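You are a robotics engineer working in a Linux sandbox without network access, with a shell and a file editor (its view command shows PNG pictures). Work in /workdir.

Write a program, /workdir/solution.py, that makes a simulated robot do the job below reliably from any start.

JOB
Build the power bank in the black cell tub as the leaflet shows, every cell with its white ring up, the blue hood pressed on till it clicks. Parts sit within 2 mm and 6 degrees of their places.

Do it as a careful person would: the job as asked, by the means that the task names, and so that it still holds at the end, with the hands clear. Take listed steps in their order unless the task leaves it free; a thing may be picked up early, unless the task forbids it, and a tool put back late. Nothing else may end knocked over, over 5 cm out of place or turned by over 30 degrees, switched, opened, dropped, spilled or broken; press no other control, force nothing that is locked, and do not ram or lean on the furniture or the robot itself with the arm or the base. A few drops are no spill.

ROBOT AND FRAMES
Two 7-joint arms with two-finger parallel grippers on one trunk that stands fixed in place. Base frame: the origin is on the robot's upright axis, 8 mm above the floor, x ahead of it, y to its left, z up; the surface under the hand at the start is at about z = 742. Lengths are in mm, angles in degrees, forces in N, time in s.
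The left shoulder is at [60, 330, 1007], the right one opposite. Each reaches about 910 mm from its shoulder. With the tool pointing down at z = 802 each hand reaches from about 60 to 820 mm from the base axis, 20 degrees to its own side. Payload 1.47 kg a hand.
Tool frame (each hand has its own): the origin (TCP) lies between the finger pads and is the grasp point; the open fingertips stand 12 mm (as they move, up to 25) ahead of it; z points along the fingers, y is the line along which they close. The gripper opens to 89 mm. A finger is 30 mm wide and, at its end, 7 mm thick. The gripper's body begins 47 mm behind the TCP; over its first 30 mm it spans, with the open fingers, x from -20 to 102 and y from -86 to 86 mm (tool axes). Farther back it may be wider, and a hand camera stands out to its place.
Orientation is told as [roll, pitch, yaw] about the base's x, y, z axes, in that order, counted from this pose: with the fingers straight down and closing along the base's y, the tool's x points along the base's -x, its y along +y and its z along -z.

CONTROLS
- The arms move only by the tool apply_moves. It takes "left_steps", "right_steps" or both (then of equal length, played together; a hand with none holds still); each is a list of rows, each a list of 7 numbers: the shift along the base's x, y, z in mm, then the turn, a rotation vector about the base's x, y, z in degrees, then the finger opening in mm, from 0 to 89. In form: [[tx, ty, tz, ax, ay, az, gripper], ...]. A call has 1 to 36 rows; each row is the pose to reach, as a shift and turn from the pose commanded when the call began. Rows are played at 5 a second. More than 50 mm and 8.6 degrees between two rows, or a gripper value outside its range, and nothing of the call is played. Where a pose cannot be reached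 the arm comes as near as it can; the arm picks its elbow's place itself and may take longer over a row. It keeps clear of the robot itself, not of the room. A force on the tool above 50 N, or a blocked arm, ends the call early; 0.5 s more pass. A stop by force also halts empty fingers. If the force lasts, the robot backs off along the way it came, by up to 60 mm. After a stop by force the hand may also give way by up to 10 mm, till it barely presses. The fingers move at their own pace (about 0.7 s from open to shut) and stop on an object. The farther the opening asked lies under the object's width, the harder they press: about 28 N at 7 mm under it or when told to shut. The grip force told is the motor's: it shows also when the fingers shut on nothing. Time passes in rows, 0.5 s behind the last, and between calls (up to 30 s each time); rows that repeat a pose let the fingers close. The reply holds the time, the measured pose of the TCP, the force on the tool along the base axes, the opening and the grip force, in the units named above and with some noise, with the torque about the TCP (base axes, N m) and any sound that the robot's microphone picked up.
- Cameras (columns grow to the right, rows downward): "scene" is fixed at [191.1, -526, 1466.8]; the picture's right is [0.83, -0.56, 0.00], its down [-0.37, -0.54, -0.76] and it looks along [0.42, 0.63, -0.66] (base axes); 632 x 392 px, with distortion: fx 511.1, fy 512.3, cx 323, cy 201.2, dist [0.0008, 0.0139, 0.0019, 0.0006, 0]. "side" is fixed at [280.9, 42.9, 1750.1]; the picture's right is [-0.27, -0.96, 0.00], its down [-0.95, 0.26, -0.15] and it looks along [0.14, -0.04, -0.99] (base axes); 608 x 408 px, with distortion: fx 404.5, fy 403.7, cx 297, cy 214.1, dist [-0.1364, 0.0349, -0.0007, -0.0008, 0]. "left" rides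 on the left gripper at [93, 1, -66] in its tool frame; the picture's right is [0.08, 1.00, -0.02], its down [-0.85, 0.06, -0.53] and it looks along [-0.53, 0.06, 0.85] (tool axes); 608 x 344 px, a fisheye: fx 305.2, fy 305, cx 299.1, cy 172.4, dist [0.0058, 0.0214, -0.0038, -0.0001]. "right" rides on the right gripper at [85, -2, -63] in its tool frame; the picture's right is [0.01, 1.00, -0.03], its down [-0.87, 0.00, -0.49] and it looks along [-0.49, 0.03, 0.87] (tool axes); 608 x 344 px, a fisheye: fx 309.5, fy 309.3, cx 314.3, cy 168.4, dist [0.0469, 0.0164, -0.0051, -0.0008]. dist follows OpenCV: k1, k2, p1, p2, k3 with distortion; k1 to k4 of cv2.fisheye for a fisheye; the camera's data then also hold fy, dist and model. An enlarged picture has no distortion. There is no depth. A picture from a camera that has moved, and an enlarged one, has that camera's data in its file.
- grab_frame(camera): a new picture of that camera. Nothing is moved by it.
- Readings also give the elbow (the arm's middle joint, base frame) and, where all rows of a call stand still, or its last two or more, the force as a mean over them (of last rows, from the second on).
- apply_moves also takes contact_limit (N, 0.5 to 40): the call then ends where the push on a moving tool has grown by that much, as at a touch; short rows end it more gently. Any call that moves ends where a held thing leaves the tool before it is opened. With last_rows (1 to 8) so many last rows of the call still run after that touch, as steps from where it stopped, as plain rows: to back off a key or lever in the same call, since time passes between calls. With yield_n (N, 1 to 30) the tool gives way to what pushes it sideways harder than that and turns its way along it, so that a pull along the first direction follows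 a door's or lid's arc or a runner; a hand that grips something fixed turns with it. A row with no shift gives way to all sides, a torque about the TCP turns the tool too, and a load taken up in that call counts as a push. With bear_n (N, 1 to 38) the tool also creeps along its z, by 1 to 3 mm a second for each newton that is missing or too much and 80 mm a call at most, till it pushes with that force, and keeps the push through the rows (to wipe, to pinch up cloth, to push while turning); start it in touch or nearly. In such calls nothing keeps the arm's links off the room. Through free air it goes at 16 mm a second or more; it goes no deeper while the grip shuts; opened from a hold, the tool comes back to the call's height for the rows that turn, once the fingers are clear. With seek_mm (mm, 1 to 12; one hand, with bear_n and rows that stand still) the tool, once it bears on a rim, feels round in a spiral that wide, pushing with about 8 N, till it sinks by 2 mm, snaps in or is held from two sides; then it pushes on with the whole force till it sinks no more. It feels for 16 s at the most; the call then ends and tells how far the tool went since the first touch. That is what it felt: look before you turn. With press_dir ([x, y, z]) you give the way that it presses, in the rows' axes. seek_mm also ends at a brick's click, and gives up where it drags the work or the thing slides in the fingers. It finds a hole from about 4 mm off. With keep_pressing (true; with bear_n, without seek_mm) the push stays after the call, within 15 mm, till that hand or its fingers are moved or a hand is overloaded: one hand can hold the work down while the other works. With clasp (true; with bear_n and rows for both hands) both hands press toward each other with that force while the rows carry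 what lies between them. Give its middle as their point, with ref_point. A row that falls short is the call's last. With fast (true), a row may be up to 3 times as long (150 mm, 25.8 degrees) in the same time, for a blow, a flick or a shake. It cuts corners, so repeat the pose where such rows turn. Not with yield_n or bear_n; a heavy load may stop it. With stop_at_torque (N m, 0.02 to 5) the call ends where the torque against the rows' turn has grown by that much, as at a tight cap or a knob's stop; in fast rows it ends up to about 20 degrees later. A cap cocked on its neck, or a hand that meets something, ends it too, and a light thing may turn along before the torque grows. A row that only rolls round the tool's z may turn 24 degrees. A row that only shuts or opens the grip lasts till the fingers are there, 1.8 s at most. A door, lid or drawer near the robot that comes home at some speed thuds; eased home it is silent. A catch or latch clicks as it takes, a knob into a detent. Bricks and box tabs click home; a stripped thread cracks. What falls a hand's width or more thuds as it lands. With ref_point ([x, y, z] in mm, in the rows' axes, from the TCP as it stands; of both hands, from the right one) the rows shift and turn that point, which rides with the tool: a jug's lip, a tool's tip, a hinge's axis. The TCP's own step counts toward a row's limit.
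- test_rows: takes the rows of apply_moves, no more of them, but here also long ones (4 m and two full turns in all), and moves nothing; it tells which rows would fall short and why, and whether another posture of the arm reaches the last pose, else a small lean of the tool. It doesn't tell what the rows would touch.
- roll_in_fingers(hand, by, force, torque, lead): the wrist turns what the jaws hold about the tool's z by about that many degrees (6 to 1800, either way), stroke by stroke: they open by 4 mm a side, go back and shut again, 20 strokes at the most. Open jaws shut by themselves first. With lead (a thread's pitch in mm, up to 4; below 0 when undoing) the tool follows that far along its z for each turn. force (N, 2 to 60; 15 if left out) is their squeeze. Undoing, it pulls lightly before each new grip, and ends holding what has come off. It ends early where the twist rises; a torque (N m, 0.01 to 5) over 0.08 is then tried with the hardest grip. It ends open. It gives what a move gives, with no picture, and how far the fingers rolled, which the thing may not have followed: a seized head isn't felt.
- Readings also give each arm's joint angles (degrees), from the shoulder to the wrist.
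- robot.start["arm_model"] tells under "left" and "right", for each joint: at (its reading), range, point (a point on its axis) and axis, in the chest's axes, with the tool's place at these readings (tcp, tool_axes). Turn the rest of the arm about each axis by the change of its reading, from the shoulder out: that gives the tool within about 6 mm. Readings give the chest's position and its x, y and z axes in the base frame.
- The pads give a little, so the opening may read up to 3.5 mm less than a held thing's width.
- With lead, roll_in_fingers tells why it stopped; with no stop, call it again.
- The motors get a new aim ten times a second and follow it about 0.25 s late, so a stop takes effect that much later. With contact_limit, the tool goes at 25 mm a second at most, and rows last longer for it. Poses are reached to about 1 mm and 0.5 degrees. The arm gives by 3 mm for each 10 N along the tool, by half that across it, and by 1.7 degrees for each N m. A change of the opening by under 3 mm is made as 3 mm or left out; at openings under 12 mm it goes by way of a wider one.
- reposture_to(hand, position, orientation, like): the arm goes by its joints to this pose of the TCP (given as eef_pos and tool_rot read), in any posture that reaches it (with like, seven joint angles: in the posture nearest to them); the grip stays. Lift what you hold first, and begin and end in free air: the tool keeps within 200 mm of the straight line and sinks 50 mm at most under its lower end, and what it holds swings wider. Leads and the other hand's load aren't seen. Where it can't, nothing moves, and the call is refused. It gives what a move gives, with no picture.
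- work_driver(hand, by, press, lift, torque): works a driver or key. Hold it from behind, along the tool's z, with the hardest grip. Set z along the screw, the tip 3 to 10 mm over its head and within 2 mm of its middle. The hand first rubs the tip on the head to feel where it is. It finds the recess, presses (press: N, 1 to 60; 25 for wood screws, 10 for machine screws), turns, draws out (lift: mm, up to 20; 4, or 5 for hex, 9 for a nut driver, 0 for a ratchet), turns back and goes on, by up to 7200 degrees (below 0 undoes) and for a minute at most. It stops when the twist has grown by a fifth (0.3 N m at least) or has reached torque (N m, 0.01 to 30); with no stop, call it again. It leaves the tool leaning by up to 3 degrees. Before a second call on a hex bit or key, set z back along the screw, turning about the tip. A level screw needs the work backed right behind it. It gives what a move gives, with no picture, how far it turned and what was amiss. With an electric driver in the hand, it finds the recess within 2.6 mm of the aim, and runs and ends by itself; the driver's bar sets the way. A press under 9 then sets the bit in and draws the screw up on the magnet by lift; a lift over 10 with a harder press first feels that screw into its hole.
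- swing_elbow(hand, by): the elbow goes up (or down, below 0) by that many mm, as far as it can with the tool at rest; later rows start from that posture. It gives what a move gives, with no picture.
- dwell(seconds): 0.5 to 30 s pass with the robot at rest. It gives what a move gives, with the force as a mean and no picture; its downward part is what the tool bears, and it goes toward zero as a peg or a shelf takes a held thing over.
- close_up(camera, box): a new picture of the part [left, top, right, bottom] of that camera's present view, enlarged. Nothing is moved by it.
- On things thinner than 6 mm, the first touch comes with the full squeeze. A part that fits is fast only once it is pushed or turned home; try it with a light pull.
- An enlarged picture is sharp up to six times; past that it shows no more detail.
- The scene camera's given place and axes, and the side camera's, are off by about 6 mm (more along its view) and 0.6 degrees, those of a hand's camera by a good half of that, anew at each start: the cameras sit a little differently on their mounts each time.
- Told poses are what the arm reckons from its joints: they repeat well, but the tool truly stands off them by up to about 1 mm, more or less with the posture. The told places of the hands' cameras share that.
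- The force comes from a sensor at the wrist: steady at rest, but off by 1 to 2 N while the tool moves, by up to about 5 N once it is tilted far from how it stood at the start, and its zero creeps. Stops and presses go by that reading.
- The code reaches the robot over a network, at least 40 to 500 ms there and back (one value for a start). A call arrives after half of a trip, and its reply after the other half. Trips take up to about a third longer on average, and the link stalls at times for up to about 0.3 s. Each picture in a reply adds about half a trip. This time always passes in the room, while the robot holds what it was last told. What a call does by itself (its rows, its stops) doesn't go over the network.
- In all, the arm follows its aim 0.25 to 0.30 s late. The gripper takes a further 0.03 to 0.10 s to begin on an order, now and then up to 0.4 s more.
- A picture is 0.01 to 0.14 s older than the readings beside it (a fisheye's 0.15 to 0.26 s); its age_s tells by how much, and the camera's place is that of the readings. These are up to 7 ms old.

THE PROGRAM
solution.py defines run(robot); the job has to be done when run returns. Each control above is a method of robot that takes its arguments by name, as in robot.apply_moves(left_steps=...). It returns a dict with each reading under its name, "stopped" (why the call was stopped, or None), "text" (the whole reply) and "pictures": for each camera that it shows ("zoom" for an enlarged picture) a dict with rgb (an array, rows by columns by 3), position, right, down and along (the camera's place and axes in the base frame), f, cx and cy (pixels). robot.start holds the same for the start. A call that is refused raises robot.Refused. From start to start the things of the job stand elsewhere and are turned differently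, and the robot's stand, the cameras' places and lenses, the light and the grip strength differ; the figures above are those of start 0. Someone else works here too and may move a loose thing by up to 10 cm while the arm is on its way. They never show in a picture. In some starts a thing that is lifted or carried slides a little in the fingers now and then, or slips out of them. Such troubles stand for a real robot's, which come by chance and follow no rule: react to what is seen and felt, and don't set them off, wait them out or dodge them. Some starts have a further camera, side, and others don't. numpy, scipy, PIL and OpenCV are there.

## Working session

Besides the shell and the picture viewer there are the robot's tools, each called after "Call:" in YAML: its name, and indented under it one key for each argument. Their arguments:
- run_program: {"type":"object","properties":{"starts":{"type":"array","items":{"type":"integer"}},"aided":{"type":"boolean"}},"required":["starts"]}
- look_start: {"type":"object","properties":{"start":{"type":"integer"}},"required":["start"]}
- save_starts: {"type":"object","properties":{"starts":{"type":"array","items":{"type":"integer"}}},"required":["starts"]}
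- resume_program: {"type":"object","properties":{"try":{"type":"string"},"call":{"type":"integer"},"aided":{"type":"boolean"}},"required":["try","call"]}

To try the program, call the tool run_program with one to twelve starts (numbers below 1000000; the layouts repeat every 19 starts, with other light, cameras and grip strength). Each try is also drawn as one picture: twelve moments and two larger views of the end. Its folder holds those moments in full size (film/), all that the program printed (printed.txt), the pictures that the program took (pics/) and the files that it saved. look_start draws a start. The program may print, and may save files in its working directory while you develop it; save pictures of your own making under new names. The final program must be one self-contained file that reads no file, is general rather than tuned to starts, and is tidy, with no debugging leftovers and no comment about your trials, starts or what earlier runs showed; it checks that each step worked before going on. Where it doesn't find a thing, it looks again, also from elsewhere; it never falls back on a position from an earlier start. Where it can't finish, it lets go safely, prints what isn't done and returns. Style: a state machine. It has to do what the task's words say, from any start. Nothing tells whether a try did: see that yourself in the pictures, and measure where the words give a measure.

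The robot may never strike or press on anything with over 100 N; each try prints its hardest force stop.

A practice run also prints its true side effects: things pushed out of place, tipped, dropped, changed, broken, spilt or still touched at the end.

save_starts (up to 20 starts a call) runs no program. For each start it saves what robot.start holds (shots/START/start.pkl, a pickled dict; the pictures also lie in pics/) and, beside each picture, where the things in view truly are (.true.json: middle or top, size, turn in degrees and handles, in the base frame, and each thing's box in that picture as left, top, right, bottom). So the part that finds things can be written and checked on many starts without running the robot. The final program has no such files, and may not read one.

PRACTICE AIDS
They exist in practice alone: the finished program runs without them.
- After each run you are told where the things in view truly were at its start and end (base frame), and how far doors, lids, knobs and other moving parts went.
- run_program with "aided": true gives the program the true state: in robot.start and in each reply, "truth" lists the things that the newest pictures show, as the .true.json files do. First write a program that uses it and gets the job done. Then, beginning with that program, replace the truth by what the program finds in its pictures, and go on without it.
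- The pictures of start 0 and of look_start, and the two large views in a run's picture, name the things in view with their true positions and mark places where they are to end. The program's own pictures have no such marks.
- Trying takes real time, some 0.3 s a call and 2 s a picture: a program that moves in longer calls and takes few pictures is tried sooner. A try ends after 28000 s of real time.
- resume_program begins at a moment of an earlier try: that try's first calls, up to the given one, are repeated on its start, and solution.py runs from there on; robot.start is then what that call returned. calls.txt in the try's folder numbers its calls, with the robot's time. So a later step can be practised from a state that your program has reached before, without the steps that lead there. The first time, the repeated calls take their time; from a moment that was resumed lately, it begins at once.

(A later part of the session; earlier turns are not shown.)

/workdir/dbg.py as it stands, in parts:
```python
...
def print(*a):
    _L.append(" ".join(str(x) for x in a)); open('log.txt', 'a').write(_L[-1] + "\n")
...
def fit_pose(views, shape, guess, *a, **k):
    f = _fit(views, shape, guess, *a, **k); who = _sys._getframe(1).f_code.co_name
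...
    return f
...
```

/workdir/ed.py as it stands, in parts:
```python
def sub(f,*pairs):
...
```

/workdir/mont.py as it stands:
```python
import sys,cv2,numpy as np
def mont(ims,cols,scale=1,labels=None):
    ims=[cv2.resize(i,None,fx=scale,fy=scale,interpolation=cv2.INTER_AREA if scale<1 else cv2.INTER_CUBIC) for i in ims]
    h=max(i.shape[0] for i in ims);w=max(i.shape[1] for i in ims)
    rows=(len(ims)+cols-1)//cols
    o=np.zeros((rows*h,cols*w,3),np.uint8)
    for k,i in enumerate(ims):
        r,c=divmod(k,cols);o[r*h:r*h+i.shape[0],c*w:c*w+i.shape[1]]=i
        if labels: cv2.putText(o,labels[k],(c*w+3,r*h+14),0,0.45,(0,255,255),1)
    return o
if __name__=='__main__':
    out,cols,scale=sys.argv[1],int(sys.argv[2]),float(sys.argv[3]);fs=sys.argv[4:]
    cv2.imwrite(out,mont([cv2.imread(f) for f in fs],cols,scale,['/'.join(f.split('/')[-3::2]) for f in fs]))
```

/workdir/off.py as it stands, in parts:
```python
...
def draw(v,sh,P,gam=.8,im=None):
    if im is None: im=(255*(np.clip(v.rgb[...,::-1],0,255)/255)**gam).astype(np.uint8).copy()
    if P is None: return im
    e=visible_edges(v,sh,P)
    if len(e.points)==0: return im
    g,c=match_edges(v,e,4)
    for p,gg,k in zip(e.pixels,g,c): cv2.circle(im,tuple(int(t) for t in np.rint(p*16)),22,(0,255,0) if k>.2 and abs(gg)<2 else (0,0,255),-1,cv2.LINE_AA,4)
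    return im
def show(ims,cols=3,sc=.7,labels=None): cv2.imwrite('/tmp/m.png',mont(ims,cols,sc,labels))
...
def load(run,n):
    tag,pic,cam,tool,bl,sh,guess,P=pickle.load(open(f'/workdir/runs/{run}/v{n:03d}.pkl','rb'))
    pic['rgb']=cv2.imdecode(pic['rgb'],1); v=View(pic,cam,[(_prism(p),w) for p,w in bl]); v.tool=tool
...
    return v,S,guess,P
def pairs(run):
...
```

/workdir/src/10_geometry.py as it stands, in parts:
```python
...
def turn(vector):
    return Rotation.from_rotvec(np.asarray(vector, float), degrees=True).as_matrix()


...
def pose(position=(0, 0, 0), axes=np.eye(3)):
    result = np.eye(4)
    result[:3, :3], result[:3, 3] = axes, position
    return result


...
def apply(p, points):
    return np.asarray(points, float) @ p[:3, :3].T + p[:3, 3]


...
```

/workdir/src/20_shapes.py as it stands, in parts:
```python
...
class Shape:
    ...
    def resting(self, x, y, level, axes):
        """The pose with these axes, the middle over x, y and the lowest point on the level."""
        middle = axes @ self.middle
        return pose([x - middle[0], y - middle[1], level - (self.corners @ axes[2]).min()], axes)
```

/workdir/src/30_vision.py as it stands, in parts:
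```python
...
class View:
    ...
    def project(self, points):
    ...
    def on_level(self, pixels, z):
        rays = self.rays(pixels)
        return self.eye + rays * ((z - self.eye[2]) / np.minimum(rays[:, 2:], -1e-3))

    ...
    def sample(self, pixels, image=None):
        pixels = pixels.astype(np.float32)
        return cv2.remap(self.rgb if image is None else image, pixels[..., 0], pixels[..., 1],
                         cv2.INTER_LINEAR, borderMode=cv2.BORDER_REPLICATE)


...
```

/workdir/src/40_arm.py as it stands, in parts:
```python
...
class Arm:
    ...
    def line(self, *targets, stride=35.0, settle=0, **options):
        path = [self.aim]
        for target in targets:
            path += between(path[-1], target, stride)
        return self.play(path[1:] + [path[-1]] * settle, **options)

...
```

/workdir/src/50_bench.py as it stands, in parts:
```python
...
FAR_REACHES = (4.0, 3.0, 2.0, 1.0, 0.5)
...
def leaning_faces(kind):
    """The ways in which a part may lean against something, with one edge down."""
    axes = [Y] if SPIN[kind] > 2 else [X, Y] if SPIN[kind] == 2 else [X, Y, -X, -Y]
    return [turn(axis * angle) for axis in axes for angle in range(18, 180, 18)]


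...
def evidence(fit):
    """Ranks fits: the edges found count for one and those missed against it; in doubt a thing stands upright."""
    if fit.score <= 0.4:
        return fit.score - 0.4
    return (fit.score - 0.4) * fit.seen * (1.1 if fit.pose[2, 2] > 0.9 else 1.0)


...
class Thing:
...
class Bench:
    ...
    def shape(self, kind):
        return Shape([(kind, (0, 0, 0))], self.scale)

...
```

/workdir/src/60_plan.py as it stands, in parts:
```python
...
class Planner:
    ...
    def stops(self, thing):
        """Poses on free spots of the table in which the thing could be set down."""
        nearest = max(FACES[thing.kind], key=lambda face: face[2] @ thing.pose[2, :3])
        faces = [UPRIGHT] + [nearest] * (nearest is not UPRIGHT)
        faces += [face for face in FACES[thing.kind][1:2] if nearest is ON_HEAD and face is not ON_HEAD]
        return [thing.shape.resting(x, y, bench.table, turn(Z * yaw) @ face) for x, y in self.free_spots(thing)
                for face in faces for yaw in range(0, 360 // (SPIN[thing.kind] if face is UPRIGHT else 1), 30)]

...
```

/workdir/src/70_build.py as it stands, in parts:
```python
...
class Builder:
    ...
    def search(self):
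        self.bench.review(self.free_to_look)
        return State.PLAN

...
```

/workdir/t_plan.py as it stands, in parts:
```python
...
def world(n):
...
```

```bash
cd /workdir && cat src/30_vision.py
```

```text
# ---------------------------------------------------------------- pictures and model fitting

def hue_value(hue, rgb):
    """How much a colour is of the given hue; a clear edge makes a step of about 1."""
    r, g, b = rgb[..., 0], rgb[..., 1], rgb[..., 2]
    total = r + g + b + 24
    if hue in ("bright", "dark"):
        return np.log(total) * (4.0 if hue == "bright" else -5.0)
    if hue in ("green", "white"):
        return (g - r) / total * (12.0 if hue == "green" else -10.0)
    if hue == "black":
        return -3.0 * np.log(g + 8)
    if hue == "hole":
        return -3.0 * np.log(np.maximum(b - r, 0) + 12)
    if hue == "olive":
        return (g - np.maximum(r, b)) / total * 14.0
    return (b - r if hue == "blue" else r - g) / total * 8.0


class View:
    """A picture with its camera's pose. Blinds are (prism, pose) pairs that may hide what is looked for."""

    def __init__(self, picture, camera, blinds=()):
        self.picture, self.camera, self.blinds = picture, camera, list(blinds)
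        self.rgb = picture["rgb"].astype(np.float32)
        self.f = picture["f"]
        self.focal = np.array([self.f, picture.get("fy", self.f)])
        self.centre = np.array([picture["cx"], picture["cy"]])
        self.fisheye = np.array(picture["dist"], float) if picture.get("model") == "fisheye" else None
        self.extent = np.array(self.rgb.shape[1::-1])

    @property
    def eye(self):
        return self.camera[:3, 3]

    def behind(self, blinds):
        twin = copy.copy(self)
        twin.blinds = self.blinds + blinds
        return twin

    def project(self, points):
        q = (np.asarray(points, float) - self.eye) @ self.camera[:3, :3]
        if self.fisheye is None:
            return q[..., :2] / np.maximum(q[..., 2:], 1e-3) * self.focal + self.centre
        off = np.maximum(np.linalg.norm(q[..., :2], axis=-1, keepdims=True), 1e-9)
        a = np.minimum(np.arctan2(off, q[..., 2:]), 1.4)
        bent = a * (1 + sum(k * a ** (2 * i + 2) for i, k in enumerate(self.fisheye)))
        return q[..., :2] / off * bent * self.focal + self.centre

    def rays(self, pixels):
        flat = (np.asarray(pixels, float).reshape(-1, 2) - self.centre) / self.focal
        if self.fisheye is not None:
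            flat = cv2.fisheye.undistortPoints(flat[:, None], np.eye(3), self.fisheye)[:, 0]
        return unit(np.c_[flat, np.ones(len(flat))]) @ self.camera[:3, :3].T

    def on_level(self, pixels, z):
        rays = self.rays(pixels)
        return self.eye + rays * ((z - self.eye[2]) / np.minimum(rays[:, 2:], -1e-3))

    def shows(self, pixels, border=3):
        return ((pixels >= border) & (pixels < self.extent - 1 - border)).all(-1)

    def pixels_per_mm(self, point):
        reach = point - self.eye
        return self.f / (reach @ self.camera[:3, 2] if self.fisheye is None else length(reach))

    def sample(self, pixels, image=None):
        pixels = pixels.astype(np.float32)
        return cv2.remap(self.rgb if image is None else image, pixels[..., 0], pixels[..., 1],
                         cv2.INTER_LINEAR, borderMode=cv2.BORDER_REPLICATE)


Edges = namedtuple("Edges", "points pixels normals hues hidden")


def walk(view, loop, spacing):
    """Evenly spaced points of a closed convex line, with its outward normals in the picture."""
    loop = np.r_[loop, loop[:1]]
    flat = view.project(loop)
    steps = np.diff(flat, axis=0)
    run = np.r_[0, np.cumsum(np.linalg.norm(steps, axis=1) + 1e-9)]
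    count = int(np.clip(run[-1] / spacing, 8, 240))
    at = (np.arange(count) + 0.5) * run[-1] / count
    side = np.searchsorted(run, at) - 1
    share = ((at - run[side]) / (run[side + 1] - run[side]))[:, None]
    normals = unit(steps[side] @ [[0, 1], [-1, 0]])
    normals *= np.sign(((flat[side] - flat.mean(0)) * normals).sum())
    return loop[side] * (1 - share) + loop[side + 1] * share, normals


def visible_edges(view, shape, place, count=60):
    """Points on the outlines and marks of a shape that the view should show."""
    spacing = max(2.5, shape.size * view.pixels_per_mm(apply(place, shape.middle)) / count)
    back = inverse(place)
    eye = apply(back, view.eye)
    figures = []
    for index, prism in enumerate(shape.prisms):
        if prism.hue:
            corners = apply(place, prism.corners)
            hull = cv2.convexHull(view.project(corners).astype(np.float32), returnPoints=False)[:, 0]
            figures.append((*walk(view, corners[hull], spacing), prism.hue, index))
    for index, (hue, loop, facing, _) in enumerate(shape.marks, len(shape.prisms)):
        if unit(eye - loop[0])[2] * facing > 0.2:
            figures.append((*walk(view, apply(place, loop), spacing), hue, index))
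    points, normals = (np.concatenate([figure[i] for figure in figures]) for i in (0, 1))
    hues, owner = (np.concatenate([[figure[i]] * len(figure[0]) for figure in figures]) for i in (2, 3))
    pixels, local = view.project(points), apply(back, points)
    near = 1 - 1.2 / np.linalg.norm(points - view.eye, axis=1)
    seen = np.ones(len(points), bool)
    for index, prism in enumerate(shape.prisms):
        enter = prism.pierce(eye, local)
        its_marks = [i for i, mark in enumerate(shape.marks, len(shape.prisms)) if index in mark[3]]
        inside = (local @ prism.normals.T < prism.offsets + 0.2).all(1) & np.isin(owner, its_marks)
        merges = (hues == prism.hue) & (owner < len(shape.prisms)) & np.isfinite(enter)
        seen &= (owner == index) | ~((enter < near) & ~inside | merges)
        sunk = inside & (local[:, 2] < prism.offsets[-2] - 5) & (eye[2] > local[:, 2])
        if sunk.any():
            mouth = eye + (local[sunk] - eye) * np.minimum(enter[sunk], 1)[:, None]
            middles = np.array([shape.marks[i - len(shape.prisms)][1].mean(0) for i in owner[sunk]])
            seen[sunk] &= np.abs(mouth - middles)[:, :2].max(1) < 8
    facing = seen.sum()
    seen &= view.shows(pixels)
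    for prism, where in view.blinds:
        back = inverse(where)
        seen &= prism.pierce(apply(back, view.eye), apply(back, points), 0.5) > 1
    return Edges(points[seen], pixels[seen], normals[seen], hues[seen], facing - seen.sum())


def match_edges(view, edges, reach):
    """For each model edge point: how many pixels outward the picture has that edge, and how clear it is."""
    step = max(0.5, reach / 20)
    along = np.arange(-np.ceil(reach / step) - 6, np.ceil(reach / step) + 7) * step
    lines = edges.pixels[:, None] + edges.normals[:, None] * along[:, None]
    aside = edges.normals[:, None] @ [[0, 1], [-1, 0]]
    profile = np.mean([view.sample(lines + aside * k) for k in (-2, -1, 0, 1, 2)], 0)
    slope = np.linalg.norm(ndimage.gaussian_filter1d(profile, 1.6, axis=1, order=1), axis=2)
    profile = ndimage.uniform_filter1d(profile, 3, axis=1)
    value = np.zeros(slope.shape)
    for hue in set(edges.hues):
        value[edges.hues == hue] = hue_value(hue, profile[edges.hues == hue])
    contrast = value[:, :-10] - value[:, 10:]
    before, here, after, along = slope[:, 4:-6], slope[:, 5:-5], slope[:, 6:-4], along[5:-5]
    peak = here >= ndimage.maximum_filter1d(slope, 7, axis=1)[:, 5:-5]
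    merit = np.where(peak, np.tanh(contrast), 0) * np.exp(-0.5 * (along / reach) ** 2)
    best = np.arange(len(merit)), merit.argmax(1)
    fine = 0.5 * (after[best] - before[best]) / np.maximum(2 * here[best] - before[best] - after[best], 1e-6)
    clear = np.clip((contrast[best] - 0.25) / 0.5, 0, 1) * peak[best]
    return along[best[1]] + np.clip(fine, -1, 1) * step, clear


Fit = namedtuple("Fit", "pose score seen hidden")
NO_FIT = Fit(None, 0.0, 0, 1)


def fit_pose(views, shape, guess, spread, reaches=(2.0, 1.0, 0.5), axes=np.eye(3), start=None):
    """Moves a shape till its edges lie on those of the pictures.

    spread tells how far the guess may be off: three shifts and three turns, in the given axes.
    The shape's size and the glare round its edges are fitted along with the pose.
    The score is the share of the expected edges that were found.
    """
    place = (guess if start is None else start).copy()
    prior = np.r_[1 / np.asarray(spread, float), 2.0, 2.0, 1.2]
    bloom, fit = np.zeros(3), NO_FIT
    for reach in (*reaches, reaches[-1]):
        middle = apply(place, shape.middle)
        rows, gaps, weights, units, hidden = [], [], [], [], 0
        for view in views:
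            edges = visible_edges(view, shape, place)
            hidden += edges.hidden
            if len(edges.points) < 8:
                continue
            per_mm = view.pixels_per_mm(middle)
            gap, clear = match_edges(view, edges, max(2.5, reach * per_mm))
            moved = np.stack([view.project(edges.points + 0.1 * axis) - edges.pixels for axis in (X, Y, Z)], 1)
            shift = 10 * (moved * edges.normals[:, None]).sum(2)
            lighter = np.isin(edges.hues, ("bright", "white")) * 1.0 - np.isin(edges.hues, ("dark", "black"))
            coloured = np.isin(edges.hues, ("green", "blue", "orange"))
            lever = edges.points - middle
            rows.append(np.c_[shift @ axes, np.radians(np.cross(lever, shift)) @ axes, lighter, coloured,
                              (lever * shift).sum(1) / 100])
            gaps.append(gap)
            weights.append(clear)
            units.append(np.full(len(gap), max(per_mm, 4.0)))
        if not rows:
            return NO_FIT
        rows, gaps, weights, units = map(np.concatenate, (rows, gaps, weights, units))
        gaps = gaps - rows[:, 6:] @ bloom
        state = np.r_[(middle - apply(guess, shape.middle)) @ axes, turn_vector(place @ inverse(guess)) @ axes, bloom]
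        change, trust = np.zeros(9), 40 * len(views) / len(gaps) / (0.25 + (0.04 * units) ** 2)
        for tolerance in np.geomspace(reach, max(reach / 5, 0.12), 6):
            w = trust * weights / (1 + ((gaps - rows @ change) / (tolerance * units)) ** 2) ** 2
            change = np.linalg.solve(rows.T @ (rows * w[:, None]) + np.diag(prior ** 2),
                                     rows.T @ (gaps * w) - state * prior ** 2)
        spin = turn(axes @ change[3:6])
        place = pose(middle + axes @ change[:3] + spin @ (place[:3, 3] - middle), spin @ place[:3, :3])
        bloom += change[6:]
        found = (weights > 0.2) & (np.abs(gaps - rows @ change) < 0.35 * units)
        fit = Fit(place, float(found.mean()), len(gaps), hidden / (hidden + len(gaps)))
    return fit


def search(view, shape, guesses, radius, keep=3):
    """Slides each guess over the picture, up to radius away on its level; gives the best few poses."""
    grain = float(np.clip(shape.size / 45, 0.6, 1.6))
    per_mm = view.pixels_per_mm(guesses[0][:3, 3])
    shrink = min(1.0, 1.5 / (grain * per_mm))
    small = cv2.resize(view.rgb, None, fx=shrink, fy=shrink, interpolation=cv2.INTER_AREA)
    span = int(np.ceil(radius * per_mm * shrink))
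    windows, results = {}, []
    for guess in guesses:
        edges = visible_edges(view, shape, guess, 24)
        if len(edges.points) < 12:
            continue
        total = 0
        for hue in set(edges.hues):
            if hue not in windows:
                value = np.pad(hue_value(hue, cv2.GaussianBlur(small, (0, 0), 0.6)), span + 4, mode="edge")
                windows[hue] = np.lib.stride_tricks.sliding_window_view(value, (2 * span + 1,) * 2)
            at, out = (edges.pixels[edges.hues == hue] + 0.5) * shrink + 3.5, edges.normals[edges.hues == hue]
            inner, outer = np.rint(at - 1.3 * out).astype(int), np.rint(at + 1.1 * out).astype(int)
            step = windows[hue][inner[:, 1], inner[:, 0]] - windows[hue][outer[:, 1], outer[:, 0]]
            total = total + np.clip(step, -0.5, 1).sum(0)
        row, column = np.unravel_index(total.argmax(), total.shape)
        middle = apply(guess, shape.middle)
        pixel = view.project(middle) + np.array([column - span, row - span]) / shrink
        results.append((total.max() / (len(edges.points) + 10), shifted(guess, view.on_level(pixel, middle[2])[0] - middle)))
    return [place for _, place in sorted(results, key=lambda result: -result[0])[:keep]]


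class Plan:
    """A picture redrawn as a map of one level of the work area."""
    LOW, HIGH, GRAIN = np.array([160.0, -480.0]), np.array([960.0, 420.0]), 1.2

    def __init__(self, view, level, hidden=(), walls=()):
        reach = view.on_level(np.mgrid[0:1:3j, 0:1:3j].reshape(2, -1).T * view.extent, level)[:, :2]
        low, high = np.clip(reach.min(0), self.LOW, self.HIGH - 20), np.clip(reach.max(0), self.LOW + 20, self.HIGH)
        x, y = np.meshgrid(*(np.arange(a, b, self.GRAIN) for a, b in zip(low, high)), indexing="ij")
        self.points = np.dstack([x, y, np.full(x.shape, level)])
        pixels = view.project(self.points)
        mask = np.ones(view.rgb.shape[:2], np.uint8)
        for corners in [*hidden, *(apply(where, prism.corners) for prism, where in view.blinds)]:
            cv2.fillConvexPoly(mask, cv2.convexHull(np.rint(view.project(corners)).astype(np.int32)), 0)
        self.rgb = view.sample(pixels)
        self.open = view.shows(pixels) & (view.sample(pixels, cv2.erode(mask, np.ones((5, 5)))) > 0)
        for wall in walls:
            self.open &= (self.points - wall[3]) @ wall[0] < -wall[4, 0] - 3

    def patches(self, hue, size):
        """The places where a patch of that hue and size stands out, each with how much it does."""
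        rgb = cv2.GaussianBlur(self.rgb, (0, 0), 0.8)
        if hue == "striped":
            value = 8 * np.sqrt(np.abs(cv2.cornerMinEigenVal(np.log(self.rgb[..., 2] + 20), 9)))
        elif hue == "bright":
            value = np.log(rgb[..., 1:].min(2) + 8)
        elif hue == "dark":
            value = -np.log(cv2.erode(rgb, np.ones((5, 5))).max(2) + 8)
        elif hue == "green":
            value = np.clip(hue_value(hue, rgb), 1.0, 2.2) * np.clip(1 + 3 * hue_value(hue, rgb[..., ::-1]), 0, 1)
            value = np.maximum(value, 1.0)
        else:
            value = np.maximum(hue_value(hue, rgb), -0.3 if hue == "olive" else 1.3)
        cells = size / self.GRAIN
        window = np.ones((int(min(cells, 60) * 1.2) + 5,) * 2, np.uint8)
        peaks = cv2.morphologyEx(value, cv2.MORPH_TOPHAT, window) * self.open
        peaks = cv2.GaussianBlur(peaks, (0, 0), cells / 4, borderType=cv2.BORDER_CONSTANT)
        rows, columns = np.nonzero((peaks >= ndimage.maximum_filter(peaks, int(cells))) & (peaks > 0.03))
        return zip(self.points[rows, columns], peaks[rows, columns])

    def leaflet_foot(self):
        """The two ends of the nearest long, straight edge that has white paper behind it, or None."""
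        low, high = self.rgb.min(2), self.rgb.max(2)
        paper = (low > 0.55 * np.percentile(low[self.open], 98)) & (low > 0.68 * high) & self.open
        paper = cv2.morphologyEx(paper.astype(np.uint8), cv2.MORPH_CLOSE, np.ones((5, 5)))
        labels, _ = ndimage.label(paper)
        paper = (np.bincount(labels.ravel())[labels] * self.GRAIN ** 2 > 7000) & (labels > 0)
        first = paper.argmax(0)
        edge = self.points[first, np.arange(len(first)), :2][first * self.GRAIN > 300]
        best = edge[:0]
        for a in np.radians(np.arange(-35, 36)):
            depth = edge @ [np.cos(a), np.sin(a)]
            on_line = np.abs(depth[:, None] - depth) < 4
            if len(edge) and on_line.sum(1).max() > len(best):
                best = edge[on_line[on_line.sum(1).argmax()]]
        return (best[0], best[-1]) if len(best) * self.GRAIN > 150 else None


def clearest_patches(plans, hue, size, near, count):
    """Where the plans show the clearest patches of that hue and size; those near the given point count more."""
    patches = [patch for plan in plans for patch in plan.patches(hue, size)]
    patches.sort(key=lambda patch: -patch[1] / (1 + (length((patch[0] - near)[:2]) / 220) ** 2))
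    return spaced([point for point, _ in patches], size / 2.5, count)


def white_rings(view, middle, half=130, grain=0.6):
    """The white rings with a green rim on the level of that middle, the clearest first."""
    x, y = np.meshgrid(*[np.arange(-half, half, grain)] * 2)
    points = middle + np.dstack([x, y, 0 * x])
    rgb = cv2.GaussianBlur(view.sample(view.project(points)), (0, 0), 0.7)
    red, green = np.log(rgb[..., 0] + 8), hue_value("green", rgb)
    merit = np.zeros(red.shape)
    ways = [np.array([np.sin(a), np.cos(a)]) / grain for a in np.linspace(0, 2 * np.pi, 16, endpoint=False)]
    for radius in (5.6, 6.2, 6.8, 7.4, 8.0):
        total = 0
        for way in ways:
            inner, outer = (np.rint(way * (radius + off)).astype(int) for off in (-1.2, 1.0))
            step = np.minimum(3 * (np.roll(red, inner, (0, 1)) - np.roll(red, outer, (0, 1))),
                              2 * (np.roll(green, outer, (0, 1)) - np.roll(green, inner, (0, 1))))
            total = total + np.clip(step, -1, 1) / len(ways)
        merit = np.maximum(merit, total)
    smooth = cv2.GaussianBlur(merit, (0, 0), 1.0)
    peaks = (smooth >= ndimage.maximum_filter(smooth, int(20 / grain))) & (merit > 0.75)
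    return points[peaks][np.argsort(-smooth[peaks])]
```

```bash
cd /workdir && cat dbg.py t_drop.py t_plan.py a.py off.py ed.py rs.py lg2.sh
```

```text
# ======== development hooks
import pickle, time, builtins, traceback
np.set_printoptions(suppress=True, linewidth=200, precision=2)
_L = []; _V = []; _B = []
def print(*a):
    _L.append(" ".join(str(x) for x in a)); open('log.txt', 'a').write(_L[-1] + "\n")
def _draw(v, sh, P, label):
    im = (255 * (np.clip(v.rgb[..., ::-1], 0, 255) / 255) ** .8).astype(np.uint8).copy()
    if P is not None:
        e = visible_edges(v, sh, P)
        if len(e.points):
            g, c = match_edges(v, e, 4)
            for p, gg, k in zip(e.pixels, g, c):
                cv2.circle(im, tuple(int(t) for t in np.rint(p * 16)), 22, (0, 255, 0) if k > .2 and abs(gg) < 2 else (0, 0, 255), -1, cv2.LINE_AA, 4)
    cv2.putText(im, label, (4, 22), 0, .7, (0, 255, 255), 2)
    return im
def _keep(tag, v, sh, guess, f):
    n = len(_V); _V.append(0)
    cv2.imwrite('v%03d.jpg' % n, _draw(v, sh, f.pose, '%d %s %.2f %d' % (n, tag, f.score, f.seen)))
    pic = dict(v.picture); pic['rgb'] = cv2.imencode('.png', pic['rgb'])[1]
    pickle.dump((tag, pic, v.camera, getattr(v, 'tool', None), [(p.__dict__, w) for p, w in v.blinds], {**sh.__dict__, 'prisms': [p.__dict__ for p in sh.prisms]}, guess, f.pose), open('v%03d.pkl' % n, 'wb'))
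    d = None if f.pose is None or guess is None else (f.pose[:3, 3] - guess[:3, 3], turn_vector(f.pose @ inverse(guess)))
    print('   v%d' % n, tag, '%.2f' % f.score, f.seen, *(d or ()))
import sys as _sys
_loc, _fit, _rec, _play = locate, fit_pose, Bench.sightings, Arm.play
def locate(view, shape, place, *a, **k):
    f = _loc(view, shape, place, *a, **k)
    who = _sys._getframe(1).f_code.co_name
    if who in ('measure', 'audit') or who == 'gone' and f.score < .5: _keep('loc' if who == 'measure' else who, view, shape, place, f)
    return f
def fit_pose(views, shape, guess, *a, **k):
    f = _fit(views, shape, guess, *a, **k); who = _sys._getframe(1).f_code.co_name
    if who in ('measure_hold', 'feel_height', 'adjust'): _keep(who[-4:], views[0], shape, guess, f)
    return f
_two, _best = from_two_sides, best_fit
def from_two_sides(views, shape, places):
    f = _two(views, shape, places)
    if _sys._getframe(1).f_code.co_name == 'measure':
        print('   joint %.2f' % f.score, *(() if f.pose is None else (f.pose[:3, 3], 'axis', f.pose[:3, 2], 'yaw %.2f' % heading(f.pose[:3, 0]))))
    return f
def best_fit(fits):
    f = _best(fits); fr = _sys._getframe(1)
    if fr.f_code.co_name == 'examine':
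        for v in fr.f_locals['views']: _keep('exa', v, fr.f_locals['thing'].shape, None, f)
        for g in sorted(fr.f_locals['fits'], key=lambda g: -g.score)[:8:2]:
            if g.pose is not None: print('    hyp %.2f' % g.score, g.seen, apply(g.pose, fr.f_locals['thing'].shape.middle).round(), g.pose[:3, 2])
    return f
def _rec2(self, thing, view, point, *a, **k):
    f = _rec(self, thing, view, point, *a, **k)
    if _sys._getframe(1).f_code.co_name == 'spot': _keep('rec' + 'L' * a[2] + ' ' + thing.kind + str(point[:2].round()), view, thing.shape, None, _best(f))
    return f
Bench.sightings = _rec2
def _play2(self, path, **o):
    b = _B[0]; h = self.heard
    try: return _play(self, path, **o)
    finally:
        if b.now in ('insert', 'press', 'grasp', 'set_down') or self.reading['stopped']:
            if b.now in ('insert',): d = inverse(b.goal) @ self.tool @ b.hold; rel = (d[:3, 3], turn_vector(d))
            elif b.now == 'press': rel = (apply(inverse(b.goal), self.tool[:3, 3]) - Z * (tip_reach(0) + b.part.shape.height),)
            else: rel = (self.tool[:3, 3] - path[-1][:3, 3], turn_vector(self.tool @ inverse(path[-1])))
            extra = [l for l in self.reading['text'].splitlines() if not l.startswith(('left', 'right', 'time_s', 'chest'))]
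            print('     mv', *rel, 'F', self.force, 'w', self.width, *o.values(), ' '.join(extra).replace('the force on the tool changed by as much as was asked','touch').replace('the commanded pose is now the measured one','')[:200])
Arm.play = _play2
_T = []
def _true(kind, near):
    c = [t for t in _T if t['name'].endswith(kind)]
    if not c: return ''
    t = min(c, key=lambda t: length(np.array(t['centre']) - near)); return 'true-est %s tilt %s' % ((np.array(t['centre']) - near).round(1), t.get('tilt'))
_mh = Builder.measure_hold
def _mh2(self):
    h = self.hold; _mh(self); m = self.part.shape.middle; d = apply(self.hold, m) - apply(h, m); a = turn_vector(self.hold @ inverse(h))
    P = self.arm.tool @ self.hold
    print('  SLID' if length(d) > 2 or length(a) > 3 else '  hold', d.round(1), a.round(1), 'tilt %.0f' % angle_between(P[:3, 2], Z), _true(self.part.kind, apply(P, m)))
Builder.measure_hold = _mh2
_st = Builder.stray
def _st2(self):
    r = _st(self); print('  STRAY %.2f' % r); return r
Builder.stray = _st2
DROPS = {}
_go = Builder.go
def _go2(self, target):
    a = self.arm; n = STEPS.index(self.step)
    if a.holding and self.now == 'align' and n in DROPS:
        share, lean, up = DROPS.pop(n); rng = np.random.default_rng(int(self.bench.table * 100) + n)
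        at = a.aim[:3, 3] + (target - a.aim)[:3, 3] * share; at[2] = max(target[2, 3] * (share > .9), self.bench.table + 135 + 50 * (self.part.shape.height > 50))
        R = a.aim[:3, :3]
        if share == 0: at[2] = a.aim[2, 3] + up
        if lean:
            at[:2] = self.planner.stops(self.part)[0][:2, 3]
            R = min((turn(Z * y) @ DOWN @ turn(Y * lean) for y in range(0, 360, 20)), key=lambda R: a.strain(pose(at, R)) + rng.random())
        a.travel(self.clear_above(pose(at + [*rng.normal(0, 4, 2), 0], R), 5), self.bench.table + (230 if lean else 150 if share else 0))
        a.holding, a.load = False, []; a.grip(a.width + 14); a.pause(1.5); print('DROPPED', self.part.kind, at.round(), lean); raise Slipped()
    return _go(self, target)
Builder.go = _go2
def _wrap(name):
    f = getattr(Builder, name)
    def g(self):
        self.now = name; a = self.bench.working
        print('%s %s %s t=%.0f cpu=%.0f' % (name.upper(), self.step.kind if self.step else '', a.name if a else '', a.reading['time_s'] if a else 0, time.process_time()), np.round(a.joints[:3]) if a else '')
        r = f(self)
        if name == 'survey':
            print('  scale %.4f table %.1f' % (self.bench.scale, self.bench.table), [(x.name, (inverse(x.told_mount) @ x.mount)[:3, 3]) for x in self.bench.ready])
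        if name == 'check' and self.part.pose is not None:
            off = inverse(self.goal) @ self.part.pose; print('RESULT', self.part.kind, self.part.middle - apply(self.goal, self.part.shape.middle), turn_vector(off).round(1))
        if name in ('audit', 'search'): print('  done', [STEPS.index(s) for s in self.done], 'lost', [t.kind for t in self.bench.lost])
        if name == 'examine' and self.part.pose is not None: print('  EXAMINED', self.part.middle, 'axis', self.part.pose[:3, 2], _true(self.part.kind, self.part.middle))
        if name == 'plan' and r in (State.APPROACH, State.ALIGN, State.SET_DOWN):
            m = self.move; g0, g1 = m.start @ m.grip.tool, m.end @ m.grip.tool
            print('  ', m.grip.arm.name, 'w%.0f' % m.grip.width, 'rough' * m.grip.rough, 'final', m.final, *[x for g_ in (g0, g1) for x in (g_[:3, 3].round(), 'lean', lean_and_yaw(g_)[0][:2].round(), 'yaw %.0f' % lean_and_yaw(g_)[1], 'strain %.1f' % m.grip.arm.strain(g_))])
        return r
    setattr(Builder, name, g)
for _s in State:
    if _s is not State.DONE: _wrap(_s.name.lower())
def run(robot):
    cu = robot.close_up
    class R:
        def __getattr__(s, n): return getattr(robot, n)
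        def close_up(s, **k):
            r = cu(**k); _T[:] = r.get('truth') or []; return r
    b = Builder(R()); b.now = ''; _B.append(b)
    if 'setup' in globals(): setup(b, np.random.default_rng(int(abs(sum(robot.start['left_eef_pos'])) * 10) + int(robot.start['pictures']['scene']['rgb'].sum())))
    try: b.run()
    except Exception: print(traceback.format_exc())
    builtins.print("\n".join([l for l in _L[:-1] if l.startswith('Setback')][-8:] + _L[-1:])[-700:])

def setup(b, rng):
    for n in rng.choice([1, 4, 6, 7, 8, 9, 10], 4, replace=False):
        DROPS[int(n)] = (rng.uniform(0.1, 0.95), 0 if rng.random() < 0.6 else rng.choice([-45, 30, 45]))
    print('drops', DROPS)
from off import *
class R:
    start=pickle.load(open('shots/0/start.pkl','rb'))
def truth(n):
    o={}
    for f in sorted(glob.glob(f'shots/{n}/pics/*.true.json')):
        j=json.load(open(f)); j=j if isinstance(j,list) else j['things']
        for t in j: o[t['name'],tuple(t['centre'])]=t
    return list(o.values())
def world(n):
    T=truth(n); g=lambda k:[t for t in T if t['name'].endswith(k)]
    b=Bench(R); b.ready=b.arms; b.working=b.arms[0]
    b.measure_rack(np.array([[*t['centre'][:2],t['foot_top_z'][1]] for t in g('round cell')]))
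    for k,name in (('frame','contact frame'),('board','power board'),('gauge','charge gauge'),('button','push button'),('hood','blue hood')):
        t=g(name)[0]; sh=b.shape(k); b.things.append(Thing(k,sh,sh.resting(*t['centre'][:2],t['foot_top_z'][0],turn(Z*t['yaw'])@(ON_FRONT if k=='hood' else UPRIGHT))))
    t=g('cell tub')[0]; P=pose([*t['centre'][:2],b.table],turn(Z*t['yaw'])); bank=Bank(min((P@s for s in spins('tub')),key=lambda p:p[0,1]),b.scale,b.table); b.things.append(bank)
    frame,board,gauge,button=b.things[6:10]
    posts=(button.middle+gauge.middle)/2; rest=pose([*posts[:2],b.table],turn(Z*heading(2*posts-frame.middle-board.middle)))
    b.stands['rest']=[box([-150,-58,0],[30,58,3],rest),box([-71,-25,0],[-35,25,11],rest)]
    b.outline=[t.middle[:2] for t in b.things]
    for t in g('leaflet')[:1]:
        a=turn(Z*(t['yaw']+90))@turn(Y*34); c=np.array(t['centre']); f=c-a[:,2]*(c[2]-b.table)/a[2,2]
        b.leaflet=[box([0,-240,-100],[250,240,350],pose(f,a))]; b.outline+=[(f+s*200*a[:,1])[:2] for s in (-1,1)]
    return b,bank
def chain(b,bank,th,step):
    pl=Planner(b); o=''
    for k in range(6):
        if abs(th.pose[2,2])<.9: th.pose=turned_like(th.kind,th.pose,pose(axes=ON_RIGHT))
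        m=pl.plan(th,shifted(bank.seat(step),Z*step.release),0)
        m=m or pl.clearing(th,0)
        if m is None: return o+'X'
        o+='P' if m.grip.rough else str(m.grip.rank)
        if m.final: return o
        f=m.end
        if levelled(th.shape,f,1)[2,:3].__abs__().max()<.9999 and th.kind in SELF_RIGHTING and f[2,2]>(-.6 if th.kind!="board" else -.3): f=pose(f[:3,3],turn(swing(f[:3,2],Z))@f[:3,:3]) if th.kind in('frame','board') else levelled(th.shape,f,44)
        th.pose=th.shape.resting(*apply(m.end,th.shape.middle)[:2],b.table,f[:3,:3]); b.working=m.grip.arm
    return o+'L'
if __name__=='__main__':
    rng=np.random.default_rng(1)
    for n in map(int,sys.argv[1:]):
        b,bank=world(n); o=[]; t0=time.time()
        for i,step in enumerate(STEPS):
            th=min([t for t in b.things if t.kind==step.kind],key=lambda t:length(t.middle-bank.middle)); home=th.middle
            if i==10: break
            r=[chain(b,bank,th,step)]
            if i in (7,8,9):
                for face in FACES[th.kind]:
                    for _ in range(100):
                        xy=(home+(bank.middle-home)*rng.random()+rng.normal(0,30,3))[:2]
                        th.pose=th.shape.resting(*xy,b.table,turn(Z*rng.random()*360)@face)
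                        if box_gaps(th.shape.boxes(th.pose),b.obstacles(th)[1:]).min()>1: break
                    gap=box_gaps(th.shape.boxes(th.pose),b.obstacles(th)[1:]).min(); r.append(chain(b,bank,th,step).replace('X','X%.0f'%gap))
            o.append(step.kind[:2]+':'+','.join(r)); b.things.remove(th); bank.fill(STEPS[:i+1])
        print(n,*o,'%.0fs'%(time.time()-t0),flush=True)
from t_plan import *
b,bank=world(17); run='026_start17'; b.scale=float([l for l in open(f'runs/{run}/log.txt') if 'scale' in l][0].split()[1])
th=Thing('frame',b.shape('frame')); ims=[]
for n in (85,109,104,118):
    v,_,_,P=load(run,n); t=time.time(); pt=v.on_level(v.extent/2,b.table+12)[0] if n!=118 else np.array([545,-150,765.])
    f=best_fit(b.sightings(th,v,pt,29,b.table+5,True)); print(n,f[1:],apply(f.pose,th.shape.middle),f.pose[:3,2],time.time()-t); ims.append(draw(v,th.shape,f.pose))
show(ims,4,.5)
b.things=b.things[7:]+[th]; bank.fill(STEPS[:6]); bank.pose[:2,3]=[579,-113]; th.pose=f.pose; pl=Planner(b)
t=time.time(); print(pl.plan(th,bank.seat(STEPS[6]),0)); m=pl.clearing(th,0); print(m, time.time()-t)
import sys,pickle,time,glob,json
for _f in sorted(glob.glob('/workdir/src/*.py')): exec(compile(open(_f).read(),_f,'exec'))
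from mont import mont
np.set_printoptions(suppress=True,linewidth=170,precision=2)
def pic(f):
    d=json.load(open(f[:-4]+'.json')); d={k:np.array(v) if isinstance(v,list) else v for k,v in d.items()}; d['rgb']=cv2.imread(f)[...,::-1]; return d
def told(f): p=pic(f); return View(p,Arm.told_camera(p))
def draw(v,sh,P,gam=.8,im=None):
    if im is None: im=(255*(np.clip(v.rgb[...,::-1],0,255)/255)**gam).astype(np.uint8).copy()
    if P is None: return im
    e=visible_edges(v,sh,P)
    if len(e.points)==0: return im
    g,c=match_edges(v,e,4)
    for p,gg,k in zip(e.pixels,g,c): cv2.circle(im,tuple(int(t) for t in np.rint(p*16)),22,(0,255,0) if k>.2 and abs(gg)<2 else (0,0,255),-1,cv2.LINE_AA,4)
    return im
def show(ims,cols=3,sc=.7,labels=None): cv2.imwrite('/tmp/m.png',mont(ims,cols,sc,labels))
def _prism(d): p=Prism.__new__(Prism); p.__dict__.update(d); return p
def load(run,n):
    tag,pic,cam,tool,bl,sh,guess,P=pickle.load(open(f'/workdir/runs/{run}/v{n:03d}.pkl','rb'))
    pic['rgb']=cv2.imdecode(pic['rgb'],1); v=View(pic,cam,[(_prism(p),w) for p,w in bl]); v.tool=tool
    S=Shape.__new__(Shape); S.__dict__.update(sh); S.prisms=[_prism(p) for p in S.prisms]; S.marks=[(*m,range(99))[:4] for m in S.marks]
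    return v,S,guess,P
def pairs(run):
    L=open(f'/workdir/runs/{run}/log.txt').read().splitlines(); out=[]; s=1
    for i,l in enumerate(L):
        w=l.split()
        if w and w[0]=='scale': s=float(w[1])
        if w and w[0].isupper() and 't=' in l: state,kind,arm=w[:3]
        if w and w[0]=='joint' and L[i-1].split()[0][0]=='v' and L[i-2].split()[0][0]=='v': out.append((state,kind,arm,s,int(L[i-2].split()[0][1:]),int(L[i-1].split()[0][1:])))
    return out
def sub(f,*pairs):
    import glob
    f=glob.glob(f'/workdir/src/{f}*.py')[0] if f[0].isdigit() else '/workdir/'+f
    s=open(f).read()
    for a,b in zip(pairs[::2],pairs[1::2]):
        if isinstance(a,tuple):
            i=s.index(a[0]); j=s.index(a[1],i+1) if a[1] else len(s); s=s[:i]+b+s[j:]
        else:
            assert a in s,(f,a); s=s.replace(a,b)
    open(f,'w').write(s)
import sys,glob,re
for d in sorted(glob.glob(f'/workdir/runs/{sys.argv[1]}_*'),key=lambda d:int(d.split('start')[1])):
    L=open(d+'/log.txt').read().splitlines(); o=[]; ins=0
    for l in L:
        if l.startswith('RESULT'):
            x=[float(v) for v in re.findall(r'-?\d+\.?\d*',l)]; o.append(l.split()[1][:2]+'%+.1f'%x[2]+('(%.1f)'%(x[0]**2+x[1]**2)**.5 if x[0]**2+x[1]**2>1.5 else ''))
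        elif 'Setback' in l: o.append('<'+l[9:].replace('the ','')[:16]+'>')
        elif l.startswith('SET_DOWN'): o.append('down')
        elif l.startswith('DROPPED'): o.append('DROP')
        elif 'EXAMINED' in l and l.split()[-1].isdigit() and int(l.split()[-1])>3: o.append('t'+l.split()[-1])
        elif 'SLID' in l: o.append('SLID')
        elif 'STRAY' in l: o.append('~%.1f'%float(l.split()[1]))
        elif l.startswith('ADJUST'): o.append('+') if not o or o[-1][0]!='+' else o.append(o.pop()+'+')
        elif ' rough ' in l: o.append('PINCH')
        elif 'Traceback' in l: o.append('CRASH')
        elif l.startswith('INSERT'): ins=0; k=0
        elif l[0].isupper(): 
            if ins and k: o.append('STOPS%d'%k)
            ins=0
        elif ins and 'stopped' in l and float(re.findall(r'-?\d+\.?\d*',l)[2])>1.3: k+=1
        elif 'snap' in l: o.append('snap')
    print(d.split('_')[-1],*o,'|',L[-1][:90])
#!/bin/sh
# lg2.sh run pattern before after [nth]
n=$(grep -n "$2" runs/$1/log.txt | sed -n "${5:-1}p" | cut -d: -f1)
sed -n "$((n>$3 ? n-$3 : 1)),$((n+$4))p" runs/$1/log.txt | grep -v "^CHOOSE\|^PLAN" | sed 's/  */ /g; s/; the commanded pose now lies.*//; s/ cpu=.*//; s/\[ /[/g; s/ \]/]/g; s/stopped in row/STOP/; s/(the readings.*//' | cut -c1-${W:-150}
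```

```bash
cd /workdir && python - <<'E'
from ed import sub
sub('60',"thing.shape.resting(x, y, bench.table, turn(Z * yaw) @ face)","thing.shape.resting(x, y, self.bench.table, turn(Z * yaw) @ face)")
E
cat > a.py <<'E'
from t_plan import *
b,bank=world(17); run='026_start17'; b.scale=float([l for l in open(f'runs/{run}/log.txt') if 'scale' in l][0].split()[1])
th=Thing('frame',b.shape('frame')); ims=[]
for n in (85,109,104,118):
    v,_,_,P=load(run,n); t=time.time(); pt=v.on_level(v.extent/2,b.table+12)[0] if n!=118 else np.array([545,-150,765.])
    level=b.table+5; res=[]
    for face in leaning_faces('frame'):
        h=apply(th.shape.resting(0,0,level,face),th.shape.middle)[2]; x,y,_=v.on_level(v.project(pt),h)[0]
        g=[th.shape.resting(x,y,level,turn(Z*yaw)@face) for yaw in range(0,360,10)]
        for q in search(v,th.shape,g,29,2):
            f=fit_pose([v],th.shape,q,(4,4,12,15,15,8),FAR_REACHES)
            if f.pose is not None: res.append(f)
    res.sort(key=lambda f:-evidence(f))
    print(n,time.time()-t)
    for f in res[:4]: print('   ',np.array(f[1:]),apply(f.pose,th.shape.middle),f.pose[:3,2])
    ims.append(draw(v,th.shape,res[0].pose))
show(ims,4,.5)
E
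python a.py
```

```text
85 3.0092384815216064
    [  0.76 232.     0.  ] [ 554.62 -155.44  748.27] [ 0.27  0.7  -0.66]
    [ 0.68 88.    0.07] [ 550.24 -138.69  777.38] [-0.38 -0.92 -0.02]
    [ 0.74 66.    0.31] [ 557.03 -150.84  784.56] [-0.54  0.78 -0.33]
    [  0.48 229.     0.  ] [ 524.94 -145.65  795.  ] [-0.42 -0.77  0.48]
109 3.0732526779174805
    [  0.78 233.     0.  ] [ 546.89 -152.42  756.77] [ 0.27  0.73 -0.63]
    [  0.62 204.     0.  ] [ 532.17 -146.31  791.84] [-0.39 -0.85  0.36]
    [  0.57 245.     0.05] [ 548.54 -150.52  760.82] [-0.31 -0.76  0.57]
    [  0.77 108.     0.04] [ 553.86 -140.05  772.95] [-0.38 -0.92 -0.03]
104 3.0603437423706055
    [  0.77 232.     0.  ] [ 554.42 -155.78  747.9 ] [ 0.27  0.7  -0.66]
    [ 0.74 91.    0.04] [ 546.29 -137.8   782.96] [-0.38 -0.92 -0.02]
    [ 0.71 65.    0.32] [ 556.71 -151.19  784.34] [-0.54  0.78 -0.33]
    [  0.47 231.     0.  ] [ 525.91 -146.8   791.44] [-0.41 -0.76  0.5 ]
118 2.951118230819702
    [  0.81 225.     0.12] [ 543.43 -151.87  770.13] [-0.18 -0.68  0.71]
    [  0.65 142.     0.52] [ 553.12 -128.38  769.6 ] [-0.34 -0.63 -0.69]
    [  0.57 155.     0.5 ] [ 554.07 -126.23  775.6 ] [ 0.24 -0.35  0.9 ]
    [ 0.66 91.    0.  ] [ 556.17 -157.79  789.39] [-0.28 -0.9   0.33]
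```

View /tmp/m.png

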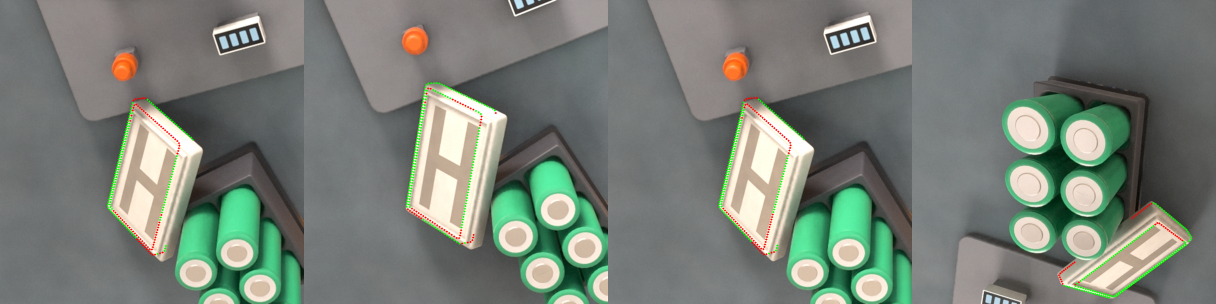

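```bash
cd /workdir && cat > b.py <<'E'
from off import *
ims=[]
for run in ('025_start7','025_start8','025_start12','026_start17'):
    for st,k,arm,s,a,b in pairs(run):
        if k=='frame' and st=='APPROACH':
            v,S,g,P=load(run,b)
            # ortho of top
            x,y=np.meshgrid(np.arange(-36,36,.12),np.arange(26,-26,-.12))
            pts=apply(P,np.dstack([x*s,y*s,np.full(x.shape,7.3*s)]))
            im=v.sample(v.project(pts))[...,::-1].clip(0,255).astype(np.uint8).copy()
            for t in range(-30,31,10):
                cv2.line(im,(int((t+36)/.12),0),(int((t+36)/.12),12),(0,0,255),1)
            for t in range(-20,21,10):
                cv2.line(im,(0,int((26-t)/.12)),(12,int((26-t)/.12)),(0,0,255),1)
            ims.append(im); break
show(ims,2,1.)
E
python b.py
```

```text
(no output)
```

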